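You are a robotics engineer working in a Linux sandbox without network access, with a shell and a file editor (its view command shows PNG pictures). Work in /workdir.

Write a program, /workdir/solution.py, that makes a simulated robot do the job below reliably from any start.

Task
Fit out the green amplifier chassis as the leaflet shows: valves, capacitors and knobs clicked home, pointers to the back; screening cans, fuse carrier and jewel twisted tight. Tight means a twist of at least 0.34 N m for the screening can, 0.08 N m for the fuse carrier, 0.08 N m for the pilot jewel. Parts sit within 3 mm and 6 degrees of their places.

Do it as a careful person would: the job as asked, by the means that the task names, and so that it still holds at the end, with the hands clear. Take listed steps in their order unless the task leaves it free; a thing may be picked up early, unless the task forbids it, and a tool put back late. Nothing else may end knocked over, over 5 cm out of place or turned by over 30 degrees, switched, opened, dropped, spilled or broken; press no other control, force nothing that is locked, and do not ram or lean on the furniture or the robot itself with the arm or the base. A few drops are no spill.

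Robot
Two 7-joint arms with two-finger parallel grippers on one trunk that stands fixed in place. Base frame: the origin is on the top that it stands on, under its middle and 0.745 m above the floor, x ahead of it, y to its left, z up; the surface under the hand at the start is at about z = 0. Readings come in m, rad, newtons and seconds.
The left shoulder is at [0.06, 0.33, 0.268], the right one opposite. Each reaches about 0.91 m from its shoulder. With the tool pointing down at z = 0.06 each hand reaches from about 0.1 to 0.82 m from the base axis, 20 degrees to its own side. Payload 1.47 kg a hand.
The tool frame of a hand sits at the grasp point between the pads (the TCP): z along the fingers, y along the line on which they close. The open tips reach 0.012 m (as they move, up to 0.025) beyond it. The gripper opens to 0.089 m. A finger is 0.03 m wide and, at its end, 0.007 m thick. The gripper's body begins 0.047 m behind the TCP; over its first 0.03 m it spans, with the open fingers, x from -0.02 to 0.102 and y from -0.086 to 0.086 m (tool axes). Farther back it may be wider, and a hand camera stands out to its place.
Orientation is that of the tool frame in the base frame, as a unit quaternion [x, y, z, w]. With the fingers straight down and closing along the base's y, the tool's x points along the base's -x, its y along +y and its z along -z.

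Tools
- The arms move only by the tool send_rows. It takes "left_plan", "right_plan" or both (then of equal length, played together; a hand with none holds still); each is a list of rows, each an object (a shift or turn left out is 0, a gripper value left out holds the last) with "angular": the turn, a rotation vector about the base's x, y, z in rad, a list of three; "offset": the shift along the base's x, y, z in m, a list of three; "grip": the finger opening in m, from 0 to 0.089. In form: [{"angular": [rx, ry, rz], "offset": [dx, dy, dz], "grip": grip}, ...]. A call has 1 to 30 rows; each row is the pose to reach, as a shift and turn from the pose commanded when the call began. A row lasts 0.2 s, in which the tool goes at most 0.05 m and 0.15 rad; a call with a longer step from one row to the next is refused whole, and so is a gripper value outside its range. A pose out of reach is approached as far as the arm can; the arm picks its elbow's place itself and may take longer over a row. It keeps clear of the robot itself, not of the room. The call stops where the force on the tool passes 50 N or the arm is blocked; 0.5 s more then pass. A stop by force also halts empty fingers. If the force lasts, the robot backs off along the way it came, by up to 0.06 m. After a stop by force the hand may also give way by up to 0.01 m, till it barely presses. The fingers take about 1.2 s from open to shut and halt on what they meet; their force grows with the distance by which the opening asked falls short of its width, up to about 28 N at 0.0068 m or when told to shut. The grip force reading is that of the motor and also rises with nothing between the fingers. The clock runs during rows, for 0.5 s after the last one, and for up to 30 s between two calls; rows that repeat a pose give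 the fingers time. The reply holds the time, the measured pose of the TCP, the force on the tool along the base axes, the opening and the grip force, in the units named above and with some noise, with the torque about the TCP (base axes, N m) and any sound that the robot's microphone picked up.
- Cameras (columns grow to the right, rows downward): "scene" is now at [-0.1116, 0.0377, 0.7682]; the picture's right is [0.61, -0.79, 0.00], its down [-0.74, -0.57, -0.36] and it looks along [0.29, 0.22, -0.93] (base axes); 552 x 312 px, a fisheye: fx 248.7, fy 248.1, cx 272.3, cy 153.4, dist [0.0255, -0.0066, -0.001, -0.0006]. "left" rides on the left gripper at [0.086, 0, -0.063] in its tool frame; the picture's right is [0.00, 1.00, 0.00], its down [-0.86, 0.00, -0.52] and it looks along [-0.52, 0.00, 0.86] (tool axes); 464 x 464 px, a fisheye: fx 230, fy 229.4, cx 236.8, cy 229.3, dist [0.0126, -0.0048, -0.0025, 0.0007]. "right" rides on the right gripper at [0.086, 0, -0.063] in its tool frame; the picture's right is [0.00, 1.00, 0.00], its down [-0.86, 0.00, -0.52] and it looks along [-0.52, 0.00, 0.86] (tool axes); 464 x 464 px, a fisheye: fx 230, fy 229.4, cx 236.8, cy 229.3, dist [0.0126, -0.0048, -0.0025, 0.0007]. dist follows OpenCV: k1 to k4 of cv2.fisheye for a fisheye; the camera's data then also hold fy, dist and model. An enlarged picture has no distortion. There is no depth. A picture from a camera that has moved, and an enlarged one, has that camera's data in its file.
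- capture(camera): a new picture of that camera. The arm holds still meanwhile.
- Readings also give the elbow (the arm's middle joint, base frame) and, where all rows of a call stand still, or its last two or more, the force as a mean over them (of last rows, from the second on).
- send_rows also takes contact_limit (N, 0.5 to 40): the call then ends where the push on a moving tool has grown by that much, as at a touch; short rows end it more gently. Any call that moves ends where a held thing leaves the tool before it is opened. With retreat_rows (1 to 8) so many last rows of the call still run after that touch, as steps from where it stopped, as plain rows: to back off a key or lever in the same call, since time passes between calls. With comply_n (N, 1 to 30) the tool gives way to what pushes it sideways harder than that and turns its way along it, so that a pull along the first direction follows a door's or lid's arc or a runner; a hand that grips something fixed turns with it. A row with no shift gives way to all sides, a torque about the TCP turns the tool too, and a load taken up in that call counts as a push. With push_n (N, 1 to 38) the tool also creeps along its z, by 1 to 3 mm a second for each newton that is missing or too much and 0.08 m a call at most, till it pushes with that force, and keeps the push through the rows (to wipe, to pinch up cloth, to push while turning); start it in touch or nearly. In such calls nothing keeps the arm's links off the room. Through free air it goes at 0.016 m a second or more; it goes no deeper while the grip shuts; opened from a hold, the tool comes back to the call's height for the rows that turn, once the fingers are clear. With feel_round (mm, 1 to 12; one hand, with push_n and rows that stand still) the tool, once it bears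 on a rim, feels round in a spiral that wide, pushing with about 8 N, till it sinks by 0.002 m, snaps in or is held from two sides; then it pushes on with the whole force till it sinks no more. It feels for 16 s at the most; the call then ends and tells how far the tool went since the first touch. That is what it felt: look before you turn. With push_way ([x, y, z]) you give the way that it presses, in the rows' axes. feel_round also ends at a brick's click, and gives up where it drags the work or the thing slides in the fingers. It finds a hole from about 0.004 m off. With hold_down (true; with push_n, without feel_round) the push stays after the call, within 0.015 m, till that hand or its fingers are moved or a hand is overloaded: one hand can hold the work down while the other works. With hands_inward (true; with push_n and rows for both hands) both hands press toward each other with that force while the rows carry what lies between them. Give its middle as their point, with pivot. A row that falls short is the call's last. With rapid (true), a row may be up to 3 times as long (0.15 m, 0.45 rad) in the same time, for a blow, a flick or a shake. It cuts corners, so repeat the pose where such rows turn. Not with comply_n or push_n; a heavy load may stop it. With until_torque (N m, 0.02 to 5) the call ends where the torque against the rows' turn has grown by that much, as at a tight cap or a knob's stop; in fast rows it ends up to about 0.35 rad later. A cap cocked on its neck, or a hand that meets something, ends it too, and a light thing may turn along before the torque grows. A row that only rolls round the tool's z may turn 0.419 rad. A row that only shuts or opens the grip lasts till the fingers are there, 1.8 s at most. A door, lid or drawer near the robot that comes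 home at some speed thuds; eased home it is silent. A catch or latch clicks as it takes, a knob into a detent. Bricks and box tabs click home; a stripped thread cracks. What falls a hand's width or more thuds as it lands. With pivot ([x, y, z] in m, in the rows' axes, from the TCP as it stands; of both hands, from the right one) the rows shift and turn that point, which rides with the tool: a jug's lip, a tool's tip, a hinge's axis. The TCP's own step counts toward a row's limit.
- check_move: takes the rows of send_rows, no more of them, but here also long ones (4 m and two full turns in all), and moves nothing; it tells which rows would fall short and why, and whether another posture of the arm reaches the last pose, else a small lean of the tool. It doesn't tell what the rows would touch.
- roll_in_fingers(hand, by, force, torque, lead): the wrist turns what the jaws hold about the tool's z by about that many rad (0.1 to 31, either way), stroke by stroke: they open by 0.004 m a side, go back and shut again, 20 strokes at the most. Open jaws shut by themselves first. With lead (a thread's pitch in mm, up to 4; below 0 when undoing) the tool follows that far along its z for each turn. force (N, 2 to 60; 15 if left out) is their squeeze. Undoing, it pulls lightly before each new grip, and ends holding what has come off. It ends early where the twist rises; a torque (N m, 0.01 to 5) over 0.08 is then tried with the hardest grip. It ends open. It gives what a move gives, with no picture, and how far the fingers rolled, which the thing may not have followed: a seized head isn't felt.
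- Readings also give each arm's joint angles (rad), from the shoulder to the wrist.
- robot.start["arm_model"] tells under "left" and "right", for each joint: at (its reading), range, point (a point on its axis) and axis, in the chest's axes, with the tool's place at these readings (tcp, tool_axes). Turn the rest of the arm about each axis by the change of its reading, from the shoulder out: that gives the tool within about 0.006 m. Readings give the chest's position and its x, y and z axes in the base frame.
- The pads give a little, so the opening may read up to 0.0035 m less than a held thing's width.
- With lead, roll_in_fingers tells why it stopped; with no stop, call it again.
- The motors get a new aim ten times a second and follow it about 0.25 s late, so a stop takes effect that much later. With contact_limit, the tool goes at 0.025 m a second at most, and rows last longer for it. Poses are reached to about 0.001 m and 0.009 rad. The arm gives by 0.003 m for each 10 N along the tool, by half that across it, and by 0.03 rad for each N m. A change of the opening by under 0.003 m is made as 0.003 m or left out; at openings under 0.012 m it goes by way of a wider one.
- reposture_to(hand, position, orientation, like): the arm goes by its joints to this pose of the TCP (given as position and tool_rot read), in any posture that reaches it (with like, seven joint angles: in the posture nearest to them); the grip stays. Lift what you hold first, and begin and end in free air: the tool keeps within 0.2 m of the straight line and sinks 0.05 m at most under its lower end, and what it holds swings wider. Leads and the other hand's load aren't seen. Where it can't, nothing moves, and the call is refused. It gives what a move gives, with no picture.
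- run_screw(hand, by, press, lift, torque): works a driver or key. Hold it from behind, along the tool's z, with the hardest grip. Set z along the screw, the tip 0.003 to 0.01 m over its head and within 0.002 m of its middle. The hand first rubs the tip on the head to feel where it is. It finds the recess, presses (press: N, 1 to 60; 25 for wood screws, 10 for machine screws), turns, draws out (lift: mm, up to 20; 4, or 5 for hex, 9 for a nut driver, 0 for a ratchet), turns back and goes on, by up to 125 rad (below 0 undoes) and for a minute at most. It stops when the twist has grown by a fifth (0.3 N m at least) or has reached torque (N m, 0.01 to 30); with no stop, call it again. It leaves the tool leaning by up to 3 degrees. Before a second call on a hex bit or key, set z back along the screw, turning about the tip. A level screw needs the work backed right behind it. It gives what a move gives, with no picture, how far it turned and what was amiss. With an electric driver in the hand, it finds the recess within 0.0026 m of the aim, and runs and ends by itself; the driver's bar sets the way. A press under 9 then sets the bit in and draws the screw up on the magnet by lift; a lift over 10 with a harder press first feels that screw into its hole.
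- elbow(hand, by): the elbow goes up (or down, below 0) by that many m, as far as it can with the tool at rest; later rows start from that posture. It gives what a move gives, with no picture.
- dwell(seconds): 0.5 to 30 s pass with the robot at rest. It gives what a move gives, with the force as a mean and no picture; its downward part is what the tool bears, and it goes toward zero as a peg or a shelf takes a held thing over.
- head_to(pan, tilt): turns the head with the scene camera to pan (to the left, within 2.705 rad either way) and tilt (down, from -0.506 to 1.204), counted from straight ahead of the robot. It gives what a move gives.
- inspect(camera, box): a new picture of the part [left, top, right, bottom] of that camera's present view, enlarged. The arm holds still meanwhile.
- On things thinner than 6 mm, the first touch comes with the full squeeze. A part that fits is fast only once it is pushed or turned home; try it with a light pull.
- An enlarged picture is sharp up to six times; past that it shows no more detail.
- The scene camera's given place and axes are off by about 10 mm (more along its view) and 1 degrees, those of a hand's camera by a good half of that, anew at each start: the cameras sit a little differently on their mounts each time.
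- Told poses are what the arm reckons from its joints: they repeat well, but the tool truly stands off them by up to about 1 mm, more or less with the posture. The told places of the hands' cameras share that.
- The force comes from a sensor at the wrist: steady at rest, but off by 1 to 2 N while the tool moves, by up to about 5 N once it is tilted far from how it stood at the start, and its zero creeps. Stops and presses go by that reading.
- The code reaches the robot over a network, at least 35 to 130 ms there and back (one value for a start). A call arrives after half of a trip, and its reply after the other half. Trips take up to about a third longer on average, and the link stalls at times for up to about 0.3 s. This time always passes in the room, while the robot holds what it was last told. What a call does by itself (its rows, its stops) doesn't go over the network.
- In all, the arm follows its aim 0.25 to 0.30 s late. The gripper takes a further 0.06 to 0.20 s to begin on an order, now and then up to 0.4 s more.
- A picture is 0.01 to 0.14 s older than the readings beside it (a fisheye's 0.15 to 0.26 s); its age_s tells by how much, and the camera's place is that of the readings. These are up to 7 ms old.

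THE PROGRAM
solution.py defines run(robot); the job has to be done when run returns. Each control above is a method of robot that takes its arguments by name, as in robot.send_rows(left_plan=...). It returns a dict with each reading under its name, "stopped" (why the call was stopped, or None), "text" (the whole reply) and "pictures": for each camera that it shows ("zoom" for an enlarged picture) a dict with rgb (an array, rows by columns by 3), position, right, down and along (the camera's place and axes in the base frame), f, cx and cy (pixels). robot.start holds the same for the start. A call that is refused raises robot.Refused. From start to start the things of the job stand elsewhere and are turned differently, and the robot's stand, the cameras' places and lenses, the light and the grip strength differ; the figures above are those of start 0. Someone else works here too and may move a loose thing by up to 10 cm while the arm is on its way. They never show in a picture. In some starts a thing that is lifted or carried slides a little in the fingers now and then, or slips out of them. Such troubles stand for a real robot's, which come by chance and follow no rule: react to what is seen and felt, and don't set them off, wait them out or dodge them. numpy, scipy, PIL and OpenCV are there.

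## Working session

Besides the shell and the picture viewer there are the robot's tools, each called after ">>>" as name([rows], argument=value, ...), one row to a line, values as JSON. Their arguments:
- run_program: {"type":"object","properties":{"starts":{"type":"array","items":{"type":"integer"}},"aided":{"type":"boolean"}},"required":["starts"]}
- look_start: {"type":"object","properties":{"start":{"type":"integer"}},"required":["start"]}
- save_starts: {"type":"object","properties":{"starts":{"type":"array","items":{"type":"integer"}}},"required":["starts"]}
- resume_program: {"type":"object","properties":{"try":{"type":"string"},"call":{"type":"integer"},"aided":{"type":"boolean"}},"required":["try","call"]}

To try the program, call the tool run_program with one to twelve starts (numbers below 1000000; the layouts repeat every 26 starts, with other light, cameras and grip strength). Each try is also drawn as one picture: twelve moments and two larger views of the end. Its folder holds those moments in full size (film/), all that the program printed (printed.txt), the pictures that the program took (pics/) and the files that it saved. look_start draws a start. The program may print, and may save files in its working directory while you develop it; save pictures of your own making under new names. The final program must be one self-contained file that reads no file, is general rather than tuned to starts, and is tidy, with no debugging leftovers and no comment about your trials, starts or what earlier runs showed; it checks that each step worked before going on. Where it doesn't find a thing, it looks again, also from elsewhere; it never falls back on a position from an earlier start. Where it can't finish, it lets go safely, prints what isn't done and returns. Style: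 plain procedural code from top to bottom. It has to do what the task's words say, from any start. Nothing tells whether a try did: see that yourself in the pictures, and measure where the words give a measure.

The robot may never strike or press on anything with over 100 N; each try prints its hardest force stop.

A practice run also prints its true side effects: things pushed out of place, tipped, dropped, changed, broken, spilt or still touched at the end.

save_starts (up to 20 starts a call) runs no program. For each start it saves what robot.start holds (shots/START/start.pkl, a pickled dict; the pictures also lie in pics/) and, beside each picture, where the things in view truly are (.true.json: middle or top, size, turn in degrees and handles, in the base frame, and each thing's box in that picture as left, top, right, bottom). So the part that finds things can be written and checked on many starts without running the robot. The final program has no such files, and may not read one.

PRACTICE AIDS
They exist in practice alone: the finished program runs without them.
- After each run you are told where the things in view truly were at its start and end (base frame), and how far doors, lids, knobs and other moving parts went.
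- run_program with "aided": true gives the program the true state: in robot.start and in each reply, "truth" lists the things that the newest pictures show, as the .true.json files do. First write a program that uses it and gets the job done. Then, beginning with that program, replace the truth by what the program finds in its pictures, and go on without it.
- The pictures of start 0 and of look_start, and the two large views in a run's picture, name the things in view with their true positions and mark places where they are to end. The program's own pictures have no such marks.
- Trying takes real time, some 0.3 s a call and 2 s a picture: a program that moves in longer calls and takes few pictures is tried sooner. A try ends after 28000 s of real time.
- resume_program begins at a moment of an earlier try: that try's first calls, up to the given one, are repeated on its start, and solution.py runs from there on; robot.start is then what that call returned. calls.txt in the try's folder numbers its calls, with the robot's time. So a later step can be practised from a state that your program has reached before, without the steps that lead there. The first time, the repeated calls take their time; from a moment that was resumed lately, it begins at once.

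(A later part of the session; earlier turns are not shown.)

View /workdir/dev/v.png

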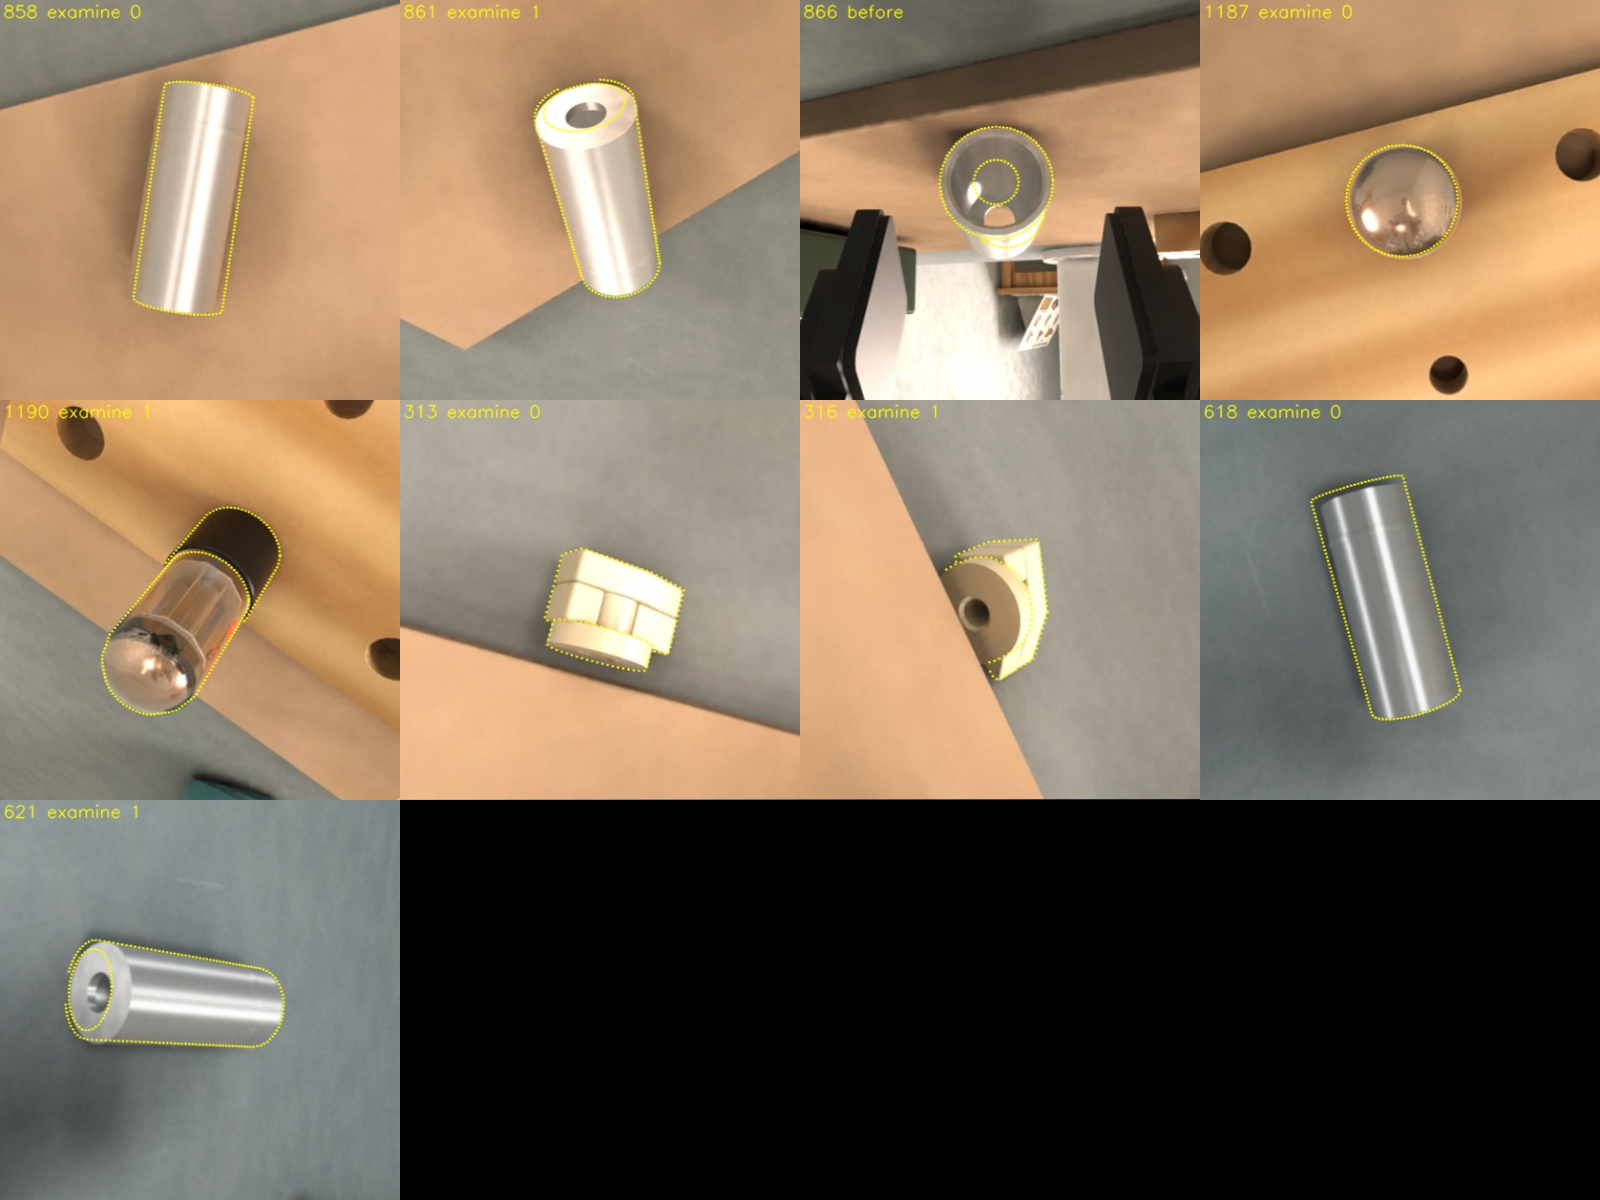

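```bash
cd /workdir; wc -l dev/src/*.py; cat dev/build.sh; cat dev/src/a_base.py dev/src/b_arm.py dev/src/c_world.py
```

```text
   69 dev/src/a_base.py
  101 dev/src/b_arm.py
  111 dev/src/c_world.py
  146 dev/src/d_motion.py
  109 dev/src/e_camera.py
  132 dev/src/f_bench.py
   99 dev/src/g_parts.py
  269 dev/src/h_vision.py
  238 dev/src/i_plan.py
  161 dev/src/j_stock.py
  191 dev/src/k_work.py
   70 dev/src/l_twist.py
   84 dev/src/m_main.py
   56 dev/src/z_dev.py
 1836 total
#!/bin/bash
cd /workdir; cat dev/src/[a-y]_*.py dev/src/z_dev.py "$@" > solution.py; python3 -c "import ast;ast.parse(open('solution.py').read())"
"""Fit out the green amplifier chassis.

The program finds the chassis, calibrates the hand cameras on its sockets and surveys the bench.
Then it takes the parts in the leaflet's order: it looks at each from close by, stands it up if it
lies, brings it over its place and pushes or twists it home. All lengths are in metres unless a
table says mm. The bench frame has its origin on the table under the middle of the chassis, x along
the row of sockets towards the small ones and y to the back.
"""
import cv2
import numpy as np
from scipy.optimize import least_squares
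from scipy.sparse.csgraph import dijkstra
from scipy.spatial.transform import Rotation

MM = 0.001
UP = np.array([0.0, 0.0, 1.0])
HANDS = ('left', 'right')
NOW = {}        # the robot and its latest readings
BENCH = {}      # the bench frame and the fixed solids round it
PARTS = []      # the parts as last seen, loose or fitted
HELD = {}       # hand -> the part in it, with its pose in the tool frame
MOUNTS = {}     # hand -> where its camera sits, and the correction to that
RANDOM = np.random.default_rng(1)


# ---------------------------------------------------------------- geometry

def vec(*values):
    return np.array(values, float)


def unit(v):
    return v / np.maximum(np.linalg.norm(v, axis=-1, keepdims=True), 1e-12)


def turn(vector):
    return Rotation.from_rotvec(vector).as_matrix()


def turn_between(start, end):
    return Rotation.from_matrix(end @ start.T).as_rotvec()


def about_z(angle):
    c, s, o = np.cos(angle), np.sin(angle), np.zeros(np.shape(angle))
    return np.stack([c, -s, o, s, c, o, o, o, o + 1], -1).reshape(np.shape(angle) + (3, 3))


def about_y(angle):
    c, s, o = np.cos(angle), np.sin(angle), np.zeros(np.shape(angle))
    return np.stack([c, o, s, o, o + 1, o, -s, o, c], -1).reshape(np.shape(angle) + (3, 3))


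def frame(z, x=(1.0, 0.02, 0.01)):
    """Axes with this z, and with their x as near to the given one as can be."""
    z = unit(np.asarray(z, float))
    x = unit(x - z * np.dot(z, x))
    return np.stack([x, np.cross(z, x), z], -1)


def on_bench(x, y, z):
    """The base-frame point for bench coordinates in mm."""
    return BENCH['origin'] + BENCH['axes'] @ vec(x, y, z) * MM


def in_bench(points):
    return (points - BENCH['origin']) @ BENCH['axes'] / MM


# ---------------------------------------------------------------- the arms

UPPER_ARM, FOREARM, WRIST = vec(0.0525, 0, 0.293), vec(-0.0775, 0, 0.3425), vec(-0.076, 0, 0.2468)
SHOULDER = {'left': vec(0.06, 0.33, 0.268), 'right': vec(0.06, -0.33, 0.268)}
JOINT_SIGN = {'left': vec(-1, 1, -1, 1, -1, 1, -1), 'right': np.ones(7)}
JOINT_LOW = vec(-2.9, -1.9, -2.9, 0.05, -2.9, -1.5, -2.9)
JOINT_HIGH = vec(2.9, 1.9, 2.9, 3.05, 2.9, 2.4, 2.9)
JOINT_WEIGHT = vec(1, 1, 1, 1, 0.8, 0.8, 0.6)


def forward(hand, joints):
    """Tool position and axes, elbow, wrist and the forearm's direction for one or many postures."""
    q = np.moveaxis(joints * JOINT_SIGN[hand], -1, 0)
    upper = about_z(q[0]) @ about_y(q[1]) @ about_z(q[2])
    fore = upper @ about_y(q[3])
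    last = fore @ about_z(q[4]) @ about_y(q[5])
    elbow = SHOULDER[hand] + upper @ UPPER_ARM
    wrist = elbow + fore @ FOREARM
    return wrist + last @ WRIST, last @ about_z(q[6] + np.pi), elbow, wrist, fore[..., 2]


def within_limits(joints):
    return ((joints > JOINT_LOW) & (joints < JOINT_HIGH)).all(-1)


def postures(hand, position, axes, count=90):
    """The postures that reach a tool pose, sampled over the last joint."""
    q7 = np.tile(np.linspace(-2.85, 2.85, count), 2)
    last = axes @ about_z(-q7 - np.pi)
    span = position - last @ WRIST - SHOULDER[hand]
    a, b = np.linalg.norm(UPPER_ARM), np.linalg.norm(FOREARM)
    bend = ((span ** 2).sum(1) - a * a - b * b) / (2 * a * b)
    q4 = np.arccos(bend.clip(-1, 1)) + np.arctan2(*UPPER_ARM[::2]) - np.arctan2(*FOREARM[::2])
    local = about_y(-q4) @ UPPER_ARM + FOREARM
    u, v = (span * last[:, :, 0]).sum(1), (span * last[:, :, 2]).sum(1)
    share = local[:, 2] / np.hypot(u, v)
    good = (np.abs(bend) < 0.985) & (np.abs(share) < 1)
    angle = np.arctan2(u, v) + np.repeat([1, -1], count) * np.arccos(share.clip(-1, 1))
    z = np.sin(angle)[:, None] * last[:, :, 0] + np.cos(angle)[:, None] * last[:, :, 2]
    x = (span - local[:, 2:] * z) / local[:, :1]
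    fore = np.stack([x, np.cross(z, x), z], -1)
    y = np.einsum('nji,nj->ni', fore, last[:, :, 1])
    q5, q6 = np.arctan2(-y[:, 0], y[:, 1]), (2 - angle) % (2 * np.pi) - 2
    upper = fore @ about_y(-q4)
    found = []
    for s in (1, -1):
        q1 = np.arctan2(s * upper[:, 1, 2], s * upper[:, 0, 2])
        q3 = np.arctan2(s * upper[:, 2, 1], -s * upper[:, 2, 0])
        q = np.c_[q1, s * np.arccos(upper[:, 2, 2].clip(-1, 1)), q3, q4, q5, q6, q7] * JOINT_SIGN[hand]
        found.append(q[good & within_limits(q)])
    return np.vstack(found)


def awkwardness(hand, joints):
    """Low for a posture with the elbow up and the joints well inside their ranges."""
    room = np.minimum(joints - JOINT_LOW, JOINT_HIGH - joints)
    return (4 * (0.57 - forward(hand, joints)[2][..., 2]) + 0.15 * joints[..., 2] ** 2
            + 0.12 * joints[..., 4] ** 2 + 0.05 * joints[..., 0] ** 2 + 2 * (0.2 - room).clip(0).sum(-1))


def follow(hand, joints, position, axes):
    """The posture in which the arm arrives when rows lead it to a pose nearby, or None."""
    for _ in range(25):
        p, r = forward(hand, joints + np.vstack([np.zeros(7), 1e-5 * np.eye(7)]))[:2]
        error = np.r_[position - p[0], 0.3 * turn_between(r[0], axes)]
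        if np.linalg.norm(error) < 3e-4:
            return joints if within_limits(joints) else None
        spin = (r[1:] @ r[0].T)[:, [2, 0, 1], [1, 2, 0]]
        slope = np.c_[p[1:] - p[0], 0.3 * spin].T / 1e-5
        step = slope.T @ np.linalg.solve(slope @ slope.T + 1e-4 * np.eye(6), error)
        joints = joints + step * min(1.0, 0.25 / np.abs(step).max())
    return None


def fingertip(gap):
    """How far the fingertips reach beyond the TCP at this opening."""
    return np.sqrt(0.055 ** 2 - (gap / 2 - 0.0089) ** 2) - 0.030


def hand_balls(gap):
    """The gripper as balls (x, y, z, radius) in the tool frame."""
    tip, half = fingertip(gap) / MM, gap / 2 / MM
    balls = [(0, 0, -130, 39), (0, 0, -165, 42), (-44, 0, -100, 24), (88, 0, -83, 27), (55, 0, -112, 14)]
    for s in (1, -1):
        balls += [(x, s * (half + y), tip, 0) for x in (-15, -5, 5, 15) for y in (0, 6)]
        balls += [(x, s * (half + 3.5), tip - z, 3.5) for x in (-11.5, 11.5) for z in (7, 16, 26, 38)]
        balls += [(x, s * (half + 5.5), tip - z, 5.5) for x in (-4, 4) for z in (14, 25)]
        balls += [(0, s * (half + 10), -20, 11), (0, s * (half + 20), -38, 14), (0, s * (half + 30), -57, 16),
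                  (0, s * 32, -70, 24), (0, s * 11, -70, 24), (0, s * 24, -100, 31), (0, s * 40, -165, 18)]
    return np.array(balls) * MM


def arm_balls(hand, joints):
    """The arm from the flange back to the elbow, as centres (..., n, 3) and radii."""
    position, axes, elbow, wrist, along = forward(hand, joints)
    centres = [position - back * axes[..., 2] for back in (0.205, 0.25)]
    centres += [wrist - back * along for back in (0, 0.07, 0.14, 0.21, 0.28)]
    centres += [elbow, elbow + 0.25 * (SHOULDER[hand] - elbow)]
    return np.stack(centres, -2), vec(50, 55, 70, 62, 56, 58, 66, 82, 68) * MM


# ---------------------------------------------------------------- the room

BOARD_TOP = 12
BOXES = {                                   # bench mm: x, y and z from and to
    'board': (-401, 400, -160, 120, 0, BOARD_TOP),
    'label': (-381, -271, -158, -137, 0, BOARD_TOP + 0.1),
    'chassis': (-160, 160, -85, 85, 0, 62),
    'transformer': (-151, -80, 28, 83, 0, 124),
    'choke': (76, 138, 32, 79, 0, 112),
    'rack': (-322, -200, -105, 92, 0, 27),
    'block': (324, 365, -95, -53, 0, 32),
    'cloth': (-700, -446, -380, -64, 0, 60),
    'back wall': (-900, 1300, 378, 600, 0, 1500),
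    'side wall': (-900, -715, -600, 600, 0, 1500),
    'cabinet': (790, 1300, -100, 600, 0, 300),
}
PLACES = {                                  # bench mm: x, y, and the radius and top of the fitting there
    'knob': [(x, -62, 5, 77) for x in (128, 80, 32, -16)],
    'jewel': [(-73, -62, 10, 82)],
    'fuse': [(-129, -62, 9.5, 82)],
    'capacitor': [(-36, 52, 21.5, 80), (19, 52, 21.5, 80)],
    'small valve': [(x, -8, 11.5, 77) for x in (39, 85, 131)],
    'can': [(x, -8, 11.5, 77) for x in (39, 85, 131)],
    'black valve': [(-16, -8, 16.5, 77), (-71, -8, 16.5, 77)],
    'brown valve': [(-126, -8, 16.5, 77)],
}


def box(x0, x1, y0, y1, z0, z1):
    middle = on_bench((x0 + x1) / 2, (y0 + y1) / 2, (z0 + z1) / 2)
    return middle, BENCH['axes'], vec(x1 - x0, y1 - y0, z1 - z0) * MM / 2


def rod(start, end, radius):
    return (start + end) / 2, frame(end - start), vec(radius, np.linalg.norm(end - start) / 2)


def leaflet(x, y, yaw, doubt):
    """The leaning leaflet, shifted and turned from its usual stand, and widened by the doubt in that."""
    axes = about_z(BENCH['yaw'] + yaw) @ turn([-0.51, 0, 0])
    return on_bench(x, 183 + y, 0) + axes @ vec(0, 0, 150) * MM, axes, vec(210 + doubt, 2, 165) * MM


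def set_bench(origin, yaw):
    """Lay the fixed solids out round the chassis. A solid is its middle, its axes and its half sizes."""
    BENCH.update(origin=origin, yaw=yaw, axes=about_z(yaw))
    solids = {name: box(*limits) for name, limits in BOXES.items()}
    for x, y, radius, top in {place for places in PLACES.values() for place in places}:
        solids[x, y] = rod(on_bench(x, y, 60), on_bench(x, y, top), radius * MM)
    solids['leaflet'] = leaflet(0, -30, 0, 100)
    solids['poster'] = box(-260, 260, 325, 400, 0, 370)
    solids['pole foot'] = rod(vec(0, 0, 0), vec(0, 0, 0.04), 0.053)
    solids['pole neck'] = rod(vec(0, 0, 0), vec(0, 0, 0.12), 0.042)
    solids['bracket'] = (vec(-0.022, 0.003, 0.115), np.eye(3), vec(0.112, 0.033, 0.018))
    solids['pole'] = rod(vec(0.01, 0.005, 0.1), vec(-0.03, 0.005, 0.7), 0.028)
    solids['head'] = rod(vec(-0.06, 0, 0.66), vec(-0.06, 0, 0.9), 0.12)
    for hand, top in SHOULDER.items():
        solids[hand, 'foot'] = rod(top * (1, 1, 0), top * (1, 1, 0.06), 0.064)
        solids[hand, 'column'] = rod(top * (1, 1, 0), top, 0.056)
        solids[hand, 'shoulder'] = rod(top - 0.075 * UP, top + 0.07 * UP, 0.095)
    BENCH['solids'] = solids


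def distance(points, solid):
    middle, axes, half = solid
    x, y, z = np.abs(axes.T @ (points - middle).T)
    x, y = (x - half[0], y - half[1]) if len(half) == 3 else (np.hypot(x, y) - half[0], -1.0)
    z = z - half[-1]
    outside = np.sqrt(np.maximum(x, 0) ** 2 + np.maximum(y, 0) ** 2 + np.maximum(z, 0) ** 2)
    return outside + np.minimum(np.maximum(np.maximum(x, y), z), 0)


def clearance(centres, radii, solids, far=0.04):
    """The room between sets of balls (..., n, 3) and the table or the solids, up to far."""
    flat = centres.reshape(-1, 3)
    radius = np.broadcast_to(radii, centres.shape[:-1]).ravel()
    room = np.minimum(flat[:, 2] - radius, far)
    low, high = (np.ascontiguousarray(flat.T) + side * (radius + far) for side in (-1, 1))
    middles, axes, halves = (np.array(values) for values in zip(*[(m, a, (h[0], h[-2], h[-1])) for m, a, h in solids]))
    extents = (np.abs(axes) * halves[:, None]).sum(-1)
    starts, ends = middles - extents, middles + extents
    for k in np.flatnonzero(((low.min(1) < ends) & (high.max(1) > starts)).all(1)):
        near = np.flatnonzero(((low < ends[k, :, None]) & (high > starts[k, :, None])).all(0))
        if len(near):
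            room[near] = np.minimum(room[near], distance(flat[near], solids[k]) - radius[near])
    return room.reshape(centres.shape[:-1]).min(-1)


def obstacles(hand, but=()):
    """All that this hand must keep clear of, the other arm included."""
    other = HANDS[hand == 'left']
    position, axes, elbow, wrist, _ = forward(other, joints_of(other))
    solids = [solid for name, solid in BENCH['solids'].items() if not any(name is b or name == b for b in but)]
    solids += [rod(position + 0.03 * axes[:, 2], position - 0.3 * axes[:, 2], 0.11),
               rod(wrist, elbow, 0.11), rod(elbow, SHOULDER[other], 0.085)]
    return solids + [solid for part in PARTS if not any(part is b for b in but) for solid in part_solids(part)]


def arm_room(hand, joints, balls, solids):
    """The clearance of the arm and of the balls at its tool, for postures (n, 7)."""
    position, axes, elbow = forward(hand, joints)[:3]
    at_tool = position[:, None] + balls[:, :3] @ axes.transpose(0, 2, 1)
    on_arm, radii = arm_balls(hand, joints)
    outer = np.concatenate([at_tool, on_arm[:, :3]], 1) - SHOULDER[hand]
    upper = (elbow - SHOULDER[hand])[:, None]
    share = ((outer * upper).sum(-1) / (upper ** 2).sum(-1)).clip(0, 1)
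    own = np.linalg.norm(outer - share[..., None] * upper, axis=-1) - np.r_[balls[:, 3], radii[:3]] - 0.065
    room = clearance(np.concatenate([at_tool, on_arm], 1), np.r_[balls[:, 3], radii], solids)
    return np.minimum(room, own.min(-1))
```

```bash
cd /workdir; cat dev/src/d_motion.py dev/src/e_camera.py
```

```text
# ---------------------------------------------------------------- motion

PARKED = {'left': vec(-1.5, -0.2, 0, 1.9, 0, 1.4, 1.5), 'right': vec(0.25, -0.8, 0, 2.12, 0, 1.82, -1.9)}


def call(name, **arguments):
    reply = getattr(NOW['robot'], name)(**arguments)
    NOW.update(reply)
    return reply


def joints_of(hand):
    return np.array(NOW[hand + '_joint angles'], float)


def pose_of(hand):
    return np.array(NOW[hand + '_position'], float), Rotation.from_quat(NOW[hand + '_tool_rot']).as_matrix()


def gap_of(hand):
    return NOW[hand + '_finger_gap']


def send(hand, rows, **options):
    return call('send_rows', **{hand + '_plan': rows}, **options)


def set_grip(hand, gap):
    return send(hand, [{'grip': float(gap)}])


def slide(hand, position, axes=None, step=0.035, **options):
    """Move the tool along a straight line. True unless the robot stopped on the way."""
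    while True:
        here, now = pose_of(hand)
        shift, spin = position - here, np.zeros(3) if axes is None else turn_between(now, axes)
        count = max(1, int(np.ceil(max(np.linalg.norm(shift) / step, np.linalg.norm(spin) / 0.13))))
        rows = [{'offset': (shift * k / count).tolist(), 'angular': (spin * k / count).tolist()}
                for k in range(1, min(count, 30) + 1)]
        if send(hand, rows, **options)['stopped']:
            return False
        if count <= 30:
            return True


def tool_balls(hand):
    """The gripper as it is now, with the part that it holds."""
    balls = hand_balls(gap_of(hand))
    return np.vstack([balls, part_balls(HELD[hand])]) if hand in HELD else balls


def swing_is_clear(hand, start, end, balls, solids, margins):
    """Whether the straight way in joint space is clear, and stays near the tool's straight line."""
    share = np.linspace(0, 1, int(np.abs(end - start).max() / 0.035) + 3)[:, None]
    joints = start + share * (end - start)
    way = forward(hand, joints)[0]
    if np.linalg.norm(way - way[0] - share * (way[-1] - way[0]), axis=1).max() > 0.15:
        return False
    if way[:, 2].min() < min(way[0, 2], way[-1, 2]) - 0.035:
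        return False
    gone = [np.linalg.norm(way - way[k], axis=1) + 0.1 * np.abs(joints - joints[k]).max(1) for k in (0, -1)]
    needed = np.minimum(0.02, np.minimum(margins[0] + 0.1 * gone[0], margins[1] + 0.1 * gone[1]) - 0.003)
    return bool((arm_room(hand, joints, balls, solids) > needed).all())


def find_way(hand, start, goal, balls, solids):
    """Postures to pass through on the way to the goal, the goal being the last; None if there is no way."""
    nodes = [start, goal]
    for joints in (start, goal):
        position, axes = forward(hand, joints)[:2]
        inward = unit(SHOULDER[hand] - position) * (1, 1, 0)
        for shift in (0.07 * UP, 0.16 * UP, 0.1 * UP + 0.08 * inward, 0.1 * UP - 0.1 * inward, -0.1 * axes[:, 2]):
            nodes.append(follow(hand, joints, position + shift, axes))
    for share in (0, 0.25, 0.5, 0.75, 1):
        q = start + share * (goal - start)
        nodes += [vec(q[0] + q[2], lean, 0, bend, 0, np.pi - lean - bend, q[6])
                  for lean, bend in ((-0.1, 2.0), (-0.4, 2.1), (0.2, 1.6))]
        nodes += list(q + (0, -0.2, 0, -0.2, 0, 0, 0) + 0.4 * RANDOM.standard_normal((6, 7)))
    nodes = np.array(nodes[:2] + [q for q in nodes[2:] if q is not None and within_limits(q)])
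    room = arm_room(hand, nodes, balls, solids)
    keep = np.r_[True, True, room[2:] > 0.012]
    nodes, room = nodes[keep], room[keep]
    change = np.abs(nodes[:, None] - nodes) * JOINT_WEIGHT
    cost, checked = change.max(-1) + 0.15 * change.sum(-1) + 0.6, set()
    for _ in range(400):
        total, before = dijkstra(cost, indices=1, return_predecessors=True)
        if not np.isfinite(total[0]):
            break
        way = [0]
        while way[-1] != 1:
            way.append(before[way[-1]])
        for a, b in zip(way, way[1:]):
            if (a, b) not in checked and not swing_is_clear(hand, nodes[a], nodes[b], balls, solids, room[[a, b]]):
                cost[a, b] = cost[b, a] = 0
                break
            checked.add((a, b))
        else:
            return nodes[way[1:]]
    return None


def swing(hand, joints, pose=None):
    position, axes = pose or forward(hand, joints)[:2]
    try:
        reply = call('reposture_to', hand=hand, position=position.tolist(), like=joints.tolist(),
                     orientation=Rotation.from_matrix(axes).as_quat().tolist())
    except NOW['robot'].Refused:
        return False
    return not reply['stopped']


def travel(hand, goal, pose=None):
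    """Take the arm through free air to a posture, and to the exact tool pose if one is given."""
    for _ in range(3):
        was_holding = hand in HELD and gap_of(hand) > 0.005
        way = find_way(hand, joints_of(hand), goal, tool_balls(hand), obstacles(hand))
        if way is not None and all(swing(hand, q) for q in way[:-1]) and swing(hand, goal, pose):
            return True
        if was_holding and not holding(hand):
            break
    return False


def take_turn(hand):
    """Park the other arm, so that this one has the bench to itself."""
    other = HANDS[hand == 'left']
    if np.linalg.norm(pose_of(other)[0] - forward(other, PARKED[other])[0]) > 0.02:
        travel(other, PARKED[other])


def best_posture(hand, position, axes, balls, solids, margin, near=None):
    """The easiest clear posture for a tool pose, with its cost; (None, inf) if there is none."""
    options = postures(hand, position, axes)
    if len(options):
        cost = awkwardness(hand, options)
        if near is not None:
            cost = cost + 0.3 * (np.abs(options - near) * JOINT_WEIGHT).max(1)
        order = np.argsort(cost)
        order = np.r_[order[:4], order[4:40:3]]
        room = arm_room(hand, options[order], balls, solids)
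        cost = np.where(room > margin, cost[order] - 15 * room, np.inf)
        if cost.min() < 4:
            return options[order[cost.argmin()]], cost.min()
    return None, np.inf


# ---------------------------------------------------------------- cameras

def told_view(picture):
    view = dict(picture, eye=np.array(picture['position'], float))
    view['axes'] = np.stack([picture['right'], picture['down'], picture['along']], -1).astype(float)
    return view


def corrected(view, correction):
    return dict(view, eye=view['eye'] + view['axes'] @ correction[:3], axes=view['axes'] @ turn(correction[3:6]))


def note_mounts(pictures):
    for hand in HANDS:
        view, (position, axes) = told_view(pictures[hand]), pose_of(hand)
        MOUNTS[hand] = dict(view, eye=axes.T @ (view['eye'] - position), axes=axes.T @ view['axes'])


def view_from(hand, position, axes):
    """The hand camera's view with the tool at this pose, without a picture."""
    mount = MOUNTS[hand]
    return dict(mount, eye=position + axes @ mount['eye'], axes=axes @ mount['axes'])


def project(view, points):
    local = (points - view['eye']) @ view['axes']
    if view.get('model') != 'fisheye':
        return local[..., :2] / local[..., 2:].clip(1e-3) * view['f'] + (view['cx'], view['cy'])
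    angle = np.arctan2(np.linalg.norm(local[..., :2], axis=-1, keepdims=True), local[..., 2:])
    radius = angle * np.polyval([*view['dist'][::-1], 1], angle ** 2)
    return unit(local[..., :2]) * radius * (view['f'], view['fy']) + (view['cx'], view['cy'])


def sample(image, pixels):
    """The image's values at pixel positions (rows, columns, 2); 0 outside it."""
    pixels = pixels.astype(np.float32)
    return cv2.remap(image, pixels[..., 0], pixels[..., 1], cv2.INTER_LINEAR)


def grid(middle, axes, half, step):
    """Points (rows, columns, 3) on the plane through the middle along the first two axes."""
    count = np.round(np.broadcast_to(half, 2) / step).astype(int)
    x, y = np.meshgrid(np.arange(-count[0], count[0] + 1) * step, np.arange(-count[1], count[1] + 1) * step)
    return middle + x[..., None] * axes[:, 0] + y[..., None] * axes[:, 1]


def photograph(hand, box=None):
    """A picture of the hand's camera, placed by the tool's pose and the calibrated mount."""
    reply = call('inspect', camera=hand, box=box) if box else call('capture', camera=hand)
    view = view_from(hand, *pose_of(hand))
    return dict(reply['pictures']['zoom' if box else hand], eye=view['eye'], axes=view['axes'],
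                gripper=gripper_solids(hand))


def zoom(hand, point, half):
    """An enlarged picture of what lies within about half of the point, or None if that is out of view."""
    view = view_from(hand, *pose_of(hand))
    u, v = project(view, point)
    size = np.clip(view['f'] * half / np.linalg.norm(point - view['eye']), 20, 150)
    height, width = view['rgb'].shape[:2]
    if not (10 < u < width - 10 and 10 < v < height - 10):
        return None
    u, v = np.clip(u, size, width - size), np.clip(v, size, height - size)
    return photograph(hand, [int(u - size), int(v - size), int(u + size), int(v + size)])


def go_and_settle(hand, joints, pose=None):
    if not travel(hand, joints, pose):
        return False
    call('dwell', seconds=0.5)
    return True


def in_sight(eyes, point, solids):
    """Whether no solid stands between each eye and the point."""
    share = np.linspace(0, 1, 40)[:, None]
    first = point + 0.025 * unit(eyes - point)
    return clearance(first[:, None] + share * (eyes - first)[:, None], 0.004 + 0.008 * (1 - share[:, 0]), solids) > 0


def viewpoints(hand, point, reach, side, but, used):
    """Postures, best first, that put the camera about this far from the point, near to this side of it
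    and away from the eyes that were used before."""
    sides = [UP] + [vec(np.sin(off) * np.cos(a), np.sin(off) * np.sin(a), np.cos(off))
                    for off in np.radians([16, 32, 46, 58]) for a in np.arange(16) * np.pi / 8]
    eyes = np.array([point + reach * more * s for s in sides for more in (1, 1.3, 1.7)
                     if all(s @ unit(eye - point) < 0.93 for eye in used)])
    eyes = eyes[in_sight(eyes, point, obstacles(hand, but))]
    mount, now, options = MOUNTS[hand], pose_of(hand)[1], []
    for eye in eyes:
        cost = 3 * np.arccos(min(1, unit(eye - point) @ side)) + 1.5 * np.log(np.linalg.norm(eye - point) / reach)
        for axes in frame(point - eye) @ about_z(np.arange(12) * np.pi / 6) @ about_y(0.12):
            position = eye - axes @ mount['eye']
            if np.linalg.norm(position - 0.25 * axes[:, 2] - SHOULDER[hand]) < 0.7:
                options.append((cost + 0.3 * np.linalg.norm(turn_between(now, axes)), position, axes))
    options.sort(key=lambda option: option[0])
    balls, solids, found = tool_balls(hand), obstacles(hand), []
    for cost, position, axes in options:
        if len(found) >= 12 or (len(found) >= 5 and cost > min(f[0] for f in found)):
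            break
        if clearance(position + balls[:, :3] @ axes.T, balls[:, 3], solids) > 0.025:
            joints, ease = best_posture(hand, position, axes, balls, solids, 0.015, joints_of(hand))
            if joints is not None:
                found.append((cost + ease, joints))
    return [joints for _, joints in sorted(found, key=lambda f: f[0])]


def look_at(hand, point, reach, side=UP, but=(), used=()):
    return any(go_and_settle(hand, joints) for joints in viewpoints(hand, point, reach, side, but, used)[:5])
```

```bash
cd /workdir; cat dev/src/f_bench.py dev/src/g_parts.py
```

```text
# ---------------------------------------------------------------- the chassis and the calibration

SOCKETS = [place for kind in ('brown valve', 'black valve', 'small valve') for place in PLACES[kind]]


def match_chassis(view, middle, half, step, yaws):
    """Origin and yaw of the chassis, roughly, from its green top and its light sockets; or None."""
    points = grid(vec(*middle[:2], 0.066), np.eye(3), half, step)
    red, green, blue = np.log(sample(view['rgb'], project(view, points)) + np.float32(8)).transpose(2, 0, 1)
    greenness = green - (red + blue) / 2
    image = np.dstack([((greenness - np.median(greenness)) / 0.14).clip(-0.2, 1), green])
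    best = (0.55, None)
    for yaw in yaws:
        x, y, _ = (grid(np.zeros(3), np.eye(3), 0.212, step) @ about_z(yaw) / MM).transpose(2, 0, 1)
        top, rim = (np.abs(x) < 160) & (np.abs(y) < 85), (np.abs(x) < 182) & (np.abs(y) < 107)
        light, dark = [np.any([np.hypot(x - s[0], y - s[1]) < 14 for s in group], 0)
                       for group in (SOCKETS[3:], SOCKETS[:3])]
        painted = top & ~light & ~dark & ~((np.abs(x) > 78) & (y > 28))
        pattern = np.dstack([painted / painted.sum() - (rim & ~top) / (rim & ~top).sum(),
                             0.2 * (light / light.sum() - dark / dark.sum())])
        _, score, _, (u, v) = cv2.minMaxLoc(cv2.matchTemplate(image, pattern.astype(np.float32), cv2.TM_CCORR))
        if score > best[0]:
            best = (score, (points[v + len(x) // 2, u + len(x) // 2] * (1, 1, 0), yaw))
    return best[1]


def find_chassis():
    for pan, tilt in ((0.5, 1.0), (0.0, 0.9), (1.0, 0.9), (-0.5, 0.9), (0.5, 0.7)):
        call('head_to', pan=pan, tilt=tilt)
        view = told_view(call('capture', camera='scene')['pictures']['scene'])
        found = match_chassis(view, vec(0.45, 0.1), (0.55, 0.7), 0.004, np.radians(np.arange(-180, 180, 3)))
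        if found:
            set_bench(*found)
            return True
    return False


def find_socket(view, place, reach):
    """Where the ring of contacts of this socket shows in the plane of its top, or None."""
    step, octal = 0.0002, place[2] > 14
    if octal:
        dots = [(8.7 * np.cos(a), 8.7 * np.sin(a), 1.6) for a in np.arange(8) * np.pi / 4]
    else:
        dots = [(6.1 * np.cos(a), 6.1 * np.sin(a), 1.05) for a in np.arange(9) * np.pi / 5] + [(0, 0, 2.8)]
    half = 0.0124 if octal else 0.009
    flat = grid(np.zeros(3), np.eye(3), half, step) / MM
    pattern = sum(((r - np.hypot(flat[..., 0] - x, flat[..., 1] - y)) / 0.4 + 0.5).clip(0, 1) for x, y, r in dots)
    middle = on_bench(place[0], place[1], place[3])
    patch = sample(view['rgb'][..., 1], project(view, grid(middle, BENCH['axes'], half + reach, step)))
    match = cv2.matchTemplate(patch.astype(np.float32), (pattern if octal else -pattern).astype(np.float32),
                              cv2.TM_CCOEFF_NORMED)
    _, best, _, (u, v) = cv2.minMaxLoc(match)
    if best < 0.6 or min(u, v) == 0 or max(u, v) == len(match) - 1:
        return None
    return middle + BENCH['axes'] @ vec(u - len(match) // 2, v - len(match) // 2, 0) * step


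def adjust(hand, sightings, slack):
    """Fit the camera's mount and the chassis to the sightings. Returns the changes and the scatter."""
    def misses(x):
        shift, turned, errors = BENCH['origin'] + x[6:9], about_z(BENCH['yaw'] + x[9]), []
        for view, direction, place in sightings:
            view = corrected(view, x)
            local = (shift + turned @ vec(place[0], place[1], place[3]) * MM - view['eye']) @ view['axes']
            errors.append(np.cross(local, direction) / 0.0003)
        return np.r_[np.ravel(errors), x / np.r_[np.repeat([0.006, 0.012], 3), slack]]
    fit = least_squares(misses, np.zeros(10), loss='soft_l1', x_scale=0.01)
    return fit.x, 0.0003 * np.median(np.abs(fit.fun[:-10]))


def calibrate(hand):
    """Look at the sockets from several sides to correct the camera's mount; the first hand also
    settles the bench frame."""
    first, sightings, views = not BENCH.get('exact'), [], 0
    for yaw, lean, height, x, y in ((1.6, 0.1, 0.3, 0, -10), (1.6, 0, 0.15, 85, -40), (0.1, 0, 0.16, 100, -20),
                                    (-1.5, 0, 0.16, -40, 10), (-1.5, 0, 0.26, 60, 0), (-3.0, 0, 0.16, 40, -20),
                                    (0.1, 0, 0.16, -30, -20), (-3.0, 0.5, 0.22, -100, -20), (-1.5, 0, 0.16, 100, 10),
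                                    (0.8, 0.5, 0.2, 130, 70), (-0.8, 0.5, 0.2, 150, -70), (0, 0.6, 0.2, 220, 0),
                                    (2.4, 0, 0.16, 70, -30), (-2.3, 0, 0.16, 70, 10)):
        axes = about_z(BENCH['yaw'] + yaw) @ about_y(np.pi - lean)
        position = on_bench(x, y, 76) + height * UP - axes @ MOUNTS[hand]['eye']
        joints, _ = best_posture(hand, position, axes, tool_balls(hand), obstacles(hand), 0.015, joints_of(hand))
        if joints is None or not go_and_settle(hand, joints):
            continue
        if first and not sightings:
            yaws = BENCH['yaw'] + np.radians(np.arange(-6, 7))
            set_bench(*match_chassis(photograph(hand), BENCH['origin'], 0.27, 0.002, yaws)
                      or (BENCH['origin'], BENCH['yaw']))
        for group in (SOCKETS[:3], SOCKETS[3:]):
            view = zoom(hand, on_bench(np.mean([place[0] for place in group]), -8, 77), 0.075)
            for place in group if view else ():
                seen = find_socket(view, place, 0.02)
                if seen is not None:
                    sightings.append((view, unit((seen - view['eye']) @ view['axes']), place))
        views += 1
        if views >= (7 if first else 4) and len(sightings) >= 3.5 * views:
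            break
    if len(sightings) < 8:
        return False
    change, scatter = adjust(hand, sightings, (0.05, 0.05, 0.0003, 0.1) if first else (2e-4, 2e-4, 2e-4, 5e-4))
    if scatter > 0.0007:
        return False
    MOUNTS[hand] = dict(corrected(MOUNTS[hand], change), exact=True)
    if first:
        set_bench(BENCH['origin'] + change[6:9], BENCH['yaw'] + change[9])
        BENCH['exact'] = True
    return True


def find_leaflet(views):
    """Place the leaflet by the step in brightness along its foot and its sides. False if it does not show."""
    def contrast(stands, edge, inward):
        solids = [leaflet(*stand, 0) for stand in stands]
        middles, axes, steps = np.array([s[0] for s in solids]), np.array([s[1] for s in solids]), []
        for view in views:
            inner, outer = (sample(blur(view['rgb'][..., 0], 0.7), project(
                view, middles[:, None] + (edge + side * inward) @ axes.transpose(0, 2, 1) * MM)) for side in (4, -4))
            steps.append(np.log((inner + 8) / (outer + 8)).clip(-0.1, 0.4) * (outer > 35) * (inner > 35))
        scores = np.max(steps, 0).mean(1) + np.mean(steps, (0, 2))
        return stands[scores.argmax()], scores.max()

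    foot = np.array([(x, 0, -150) for x in range(-120, 121, 6)])
    sides = np.array([(x, 0, z) for x in (-210, 210) for z in range(-145, 0, 6)])
    (_, y, yaw), found = contrast([(0, y, yaw) for y in range(-40, 41) for yaw in np.arange(-20, 21) * 0.008], foot, UP)
    stand, seen = contrast([(x, y + x * np.tan(yaw), yaw) for x in range(-130, 131)], sides, -sides * (1 / 210, 0, 0))
    if min(found, seen) > 0.25:
        middle, axes, half = BENCH['solids']['leaflet'] = leaflet(*stand, 3)
        level = frame(UP, axes[:, 0])
        BENCH['solids']['leaflet foot'] = (middle * (1, 1, 0) + 0.015 * level[:, 1], level, vec(half[0], 0.088, 0.003))
    return min(found, seen) > 0.25


# ---------------------------------------------------------------- the parts

def turned(*profile):
    """The corners of a body of revolution, from (radius, height) pairs in mm."""
    ring = about_z(np.arange(24) * np.pi / 12)[:, :, 0]
    return np.vstack([radius * ring + height * UP for radius, height in profile]) * MM


def prism(low, high, *half_outline):
    return np.array([(x, side * y, z) for x, y in half_outline for side in (1, -1) for z in (low, high)]) * MM


def octal_valve(foot):
    return [('pins', turned((3.8, 0), (9.8, 2), (9.8, 12.5))), (foot, turned((16.2, 12.5), (16.2, 40))),
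            ('glass', turned((15.1, 40), (15.1, 77), (13.5, 82.5), (9.5, 87.3), (3, 90)))]


# A part's own frame has its origin in the middle of its underside, z up, and x along a knob's pointer.
# Its shape is a stack of convex pieces, each of one material.
SHAPES = {
    'knob': [('cream', turned((11.4, 0), (11.4, 5.5))),
             ('cream', prism(5.5, 21, (-12, 6.4), (5.3, 6.4), (16.7, 0.8))),
             ('line', prism(21, 21.1, (0, 0.8), (15.5, 0.8)))],
    'jewel': [('mirror', turned((11.3, 0), (11.3, 14))), ('metal', turned((11.3, 14), (11.3, 14.1))),
              ('red', turned((9.2, 14.1), (8, 18), (5, 21.3), (1, 22.7)))],
    'fuse': [('metal', turned((3, 0), (3, 10.7))), ('black', turned((3.7, 10.7), (3.7, 18))),
             ('black', turned((11.5, 18), (11.5, 30.3), (10, 31.3)))],
    'capacitor': [('blue', turned((16, 0), (17.3, 1.4), (17.3, 68.6), (16, 70))),
                  ('disc', turned((13.5, 70), (13.5, 70.1)))],
    'small valve': [('pins', turned((6.5, 0), (6.5, 6))),
                    ('glass', turned((9, 6), (10.4, 8), (10.4, 47), (9, 51.5), (6, 54.6), (2, 56)))],
    'can': [('hollow', turned((12, -0.2), (12, -0.1))), ('metal', turned((14.6, 0), (14.6, 69.3))),
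            ('mirror', turned((14.6, 69.3), (14.6, 69.4))), ('hollow', turned((5.8, 69.4), (5.8, 69.5)))],
    'black valve': octal_valve('black'),
    'brown valve': octal_valve('brown'),
}
HULLS = {                                   # mm: radius and heights of the cylinders that hold a part
    'knob': [(11.5, 0, 5.5), (6, 5.5, 21)], 'jewel': [(11.4, 0, 15), (8, 15, 23)], 'fuse': [(3.7, 0, 18), (11.7, 18, 31.3)],
    'capacitor': [(17.5, 0, 70)], 'small valve': [(6.5, 0, 6), (10.5, 6, 56)], 'can': [(14.8, 0, 69.5)],
    'black valve': [(10, 0, 12.5), (16.2, 12.5, 90)], 'brown valve': [(10, 0, 12.5), (16.2, 12.5, 90)],
}
RACK_HOLES = {'small valve': [(-223.5, y, 21) for y in (-75, -5, 65)],      # bench mm of the underside
              'black valve': [(-291.5, y, 15) for y in (-75, -5, 65)],
              'brown valve': [(-291.5, y, 15) for y in (-75, -5, 65)]}


def height_of(kind):
    return HULLS[kind][-1][2] * MM


def middle_of(part):
    return part['at'] + part['axes'][:, 2] * height_of(part['kind']) / 2


def placed(kind, middle, axes):
    return {'kind': kind, 'at': middle - axes[:, 2] * height_of(kind) / 2, 'axes': axes}


def corners_of(part):
    return part['at'] + np.vstack([corners for _, corners in SHAPES[part['kind']]]) @ part['axes'].T


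def part_solids(part):
    at, axes = part['at'], part['axes']
    solids = [(at + axes[:, 2] * (low + high) / 2 * MM, axes, vec(radius, (high - low) / 2) * MM)
              for radius, low, high in HULLS[part['kind']]]
    if part['kind'] == 'knob':
        solids.append((at + axes @ vec(2.4, 0, 13.3) * MM, axes, vec(14.4, 6.4, 7.7) * MM))
    return solids


def part_balls(part):
    """The part as a set of small balls on its outside."""
    balls = []
    for radius, low, high in HULLS[part['kind']]:
        heights = np.linspace(low + 2, high - 2, int((high - low) / 14) + 2)
        balls += [turned(*[(radius - 2, z) for z in heights])[::3]]
    if part['kind'] == 'knob':
        balls += [prism(8, 19, (-10, 4.4), (14.7, 0))]
    centres = part['at'] + np.vstack(balls) @ part['axes'].T
    return np.c_[centres, np.full(len(centres), 0.002)]


def floor_under(point):
    """The height of the table, the board, the rack or the chassis under this point."""
    x, y, _ = in_bench(point)
    tops = [z1 for x0, x1, y0, y1, _, z1 in (BOXES[name] for name in ('board', 'rack', 'chassis'))
            if x0 < x < x1 and y0 < y < y1]
    return max(tops, default=0) * MM


def rest_turns(kind, count):
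    """The ways in which a loose part can lie or stand, in so many headings."""
    yaws = about_z(np.arange(count) * 2 * np.pi / count)
    if kind == 'knob':
        return [yaw @ turn([lean, 0, 0]) for lean in (0, 1.8, -1.8, np.pi) for yaw in yaws[::2]]
    return list(yaws @ about_y(np.pi / 2)) + ([] if 'valve' in kind else [np.eye(3), about_y(np.pi)])
```

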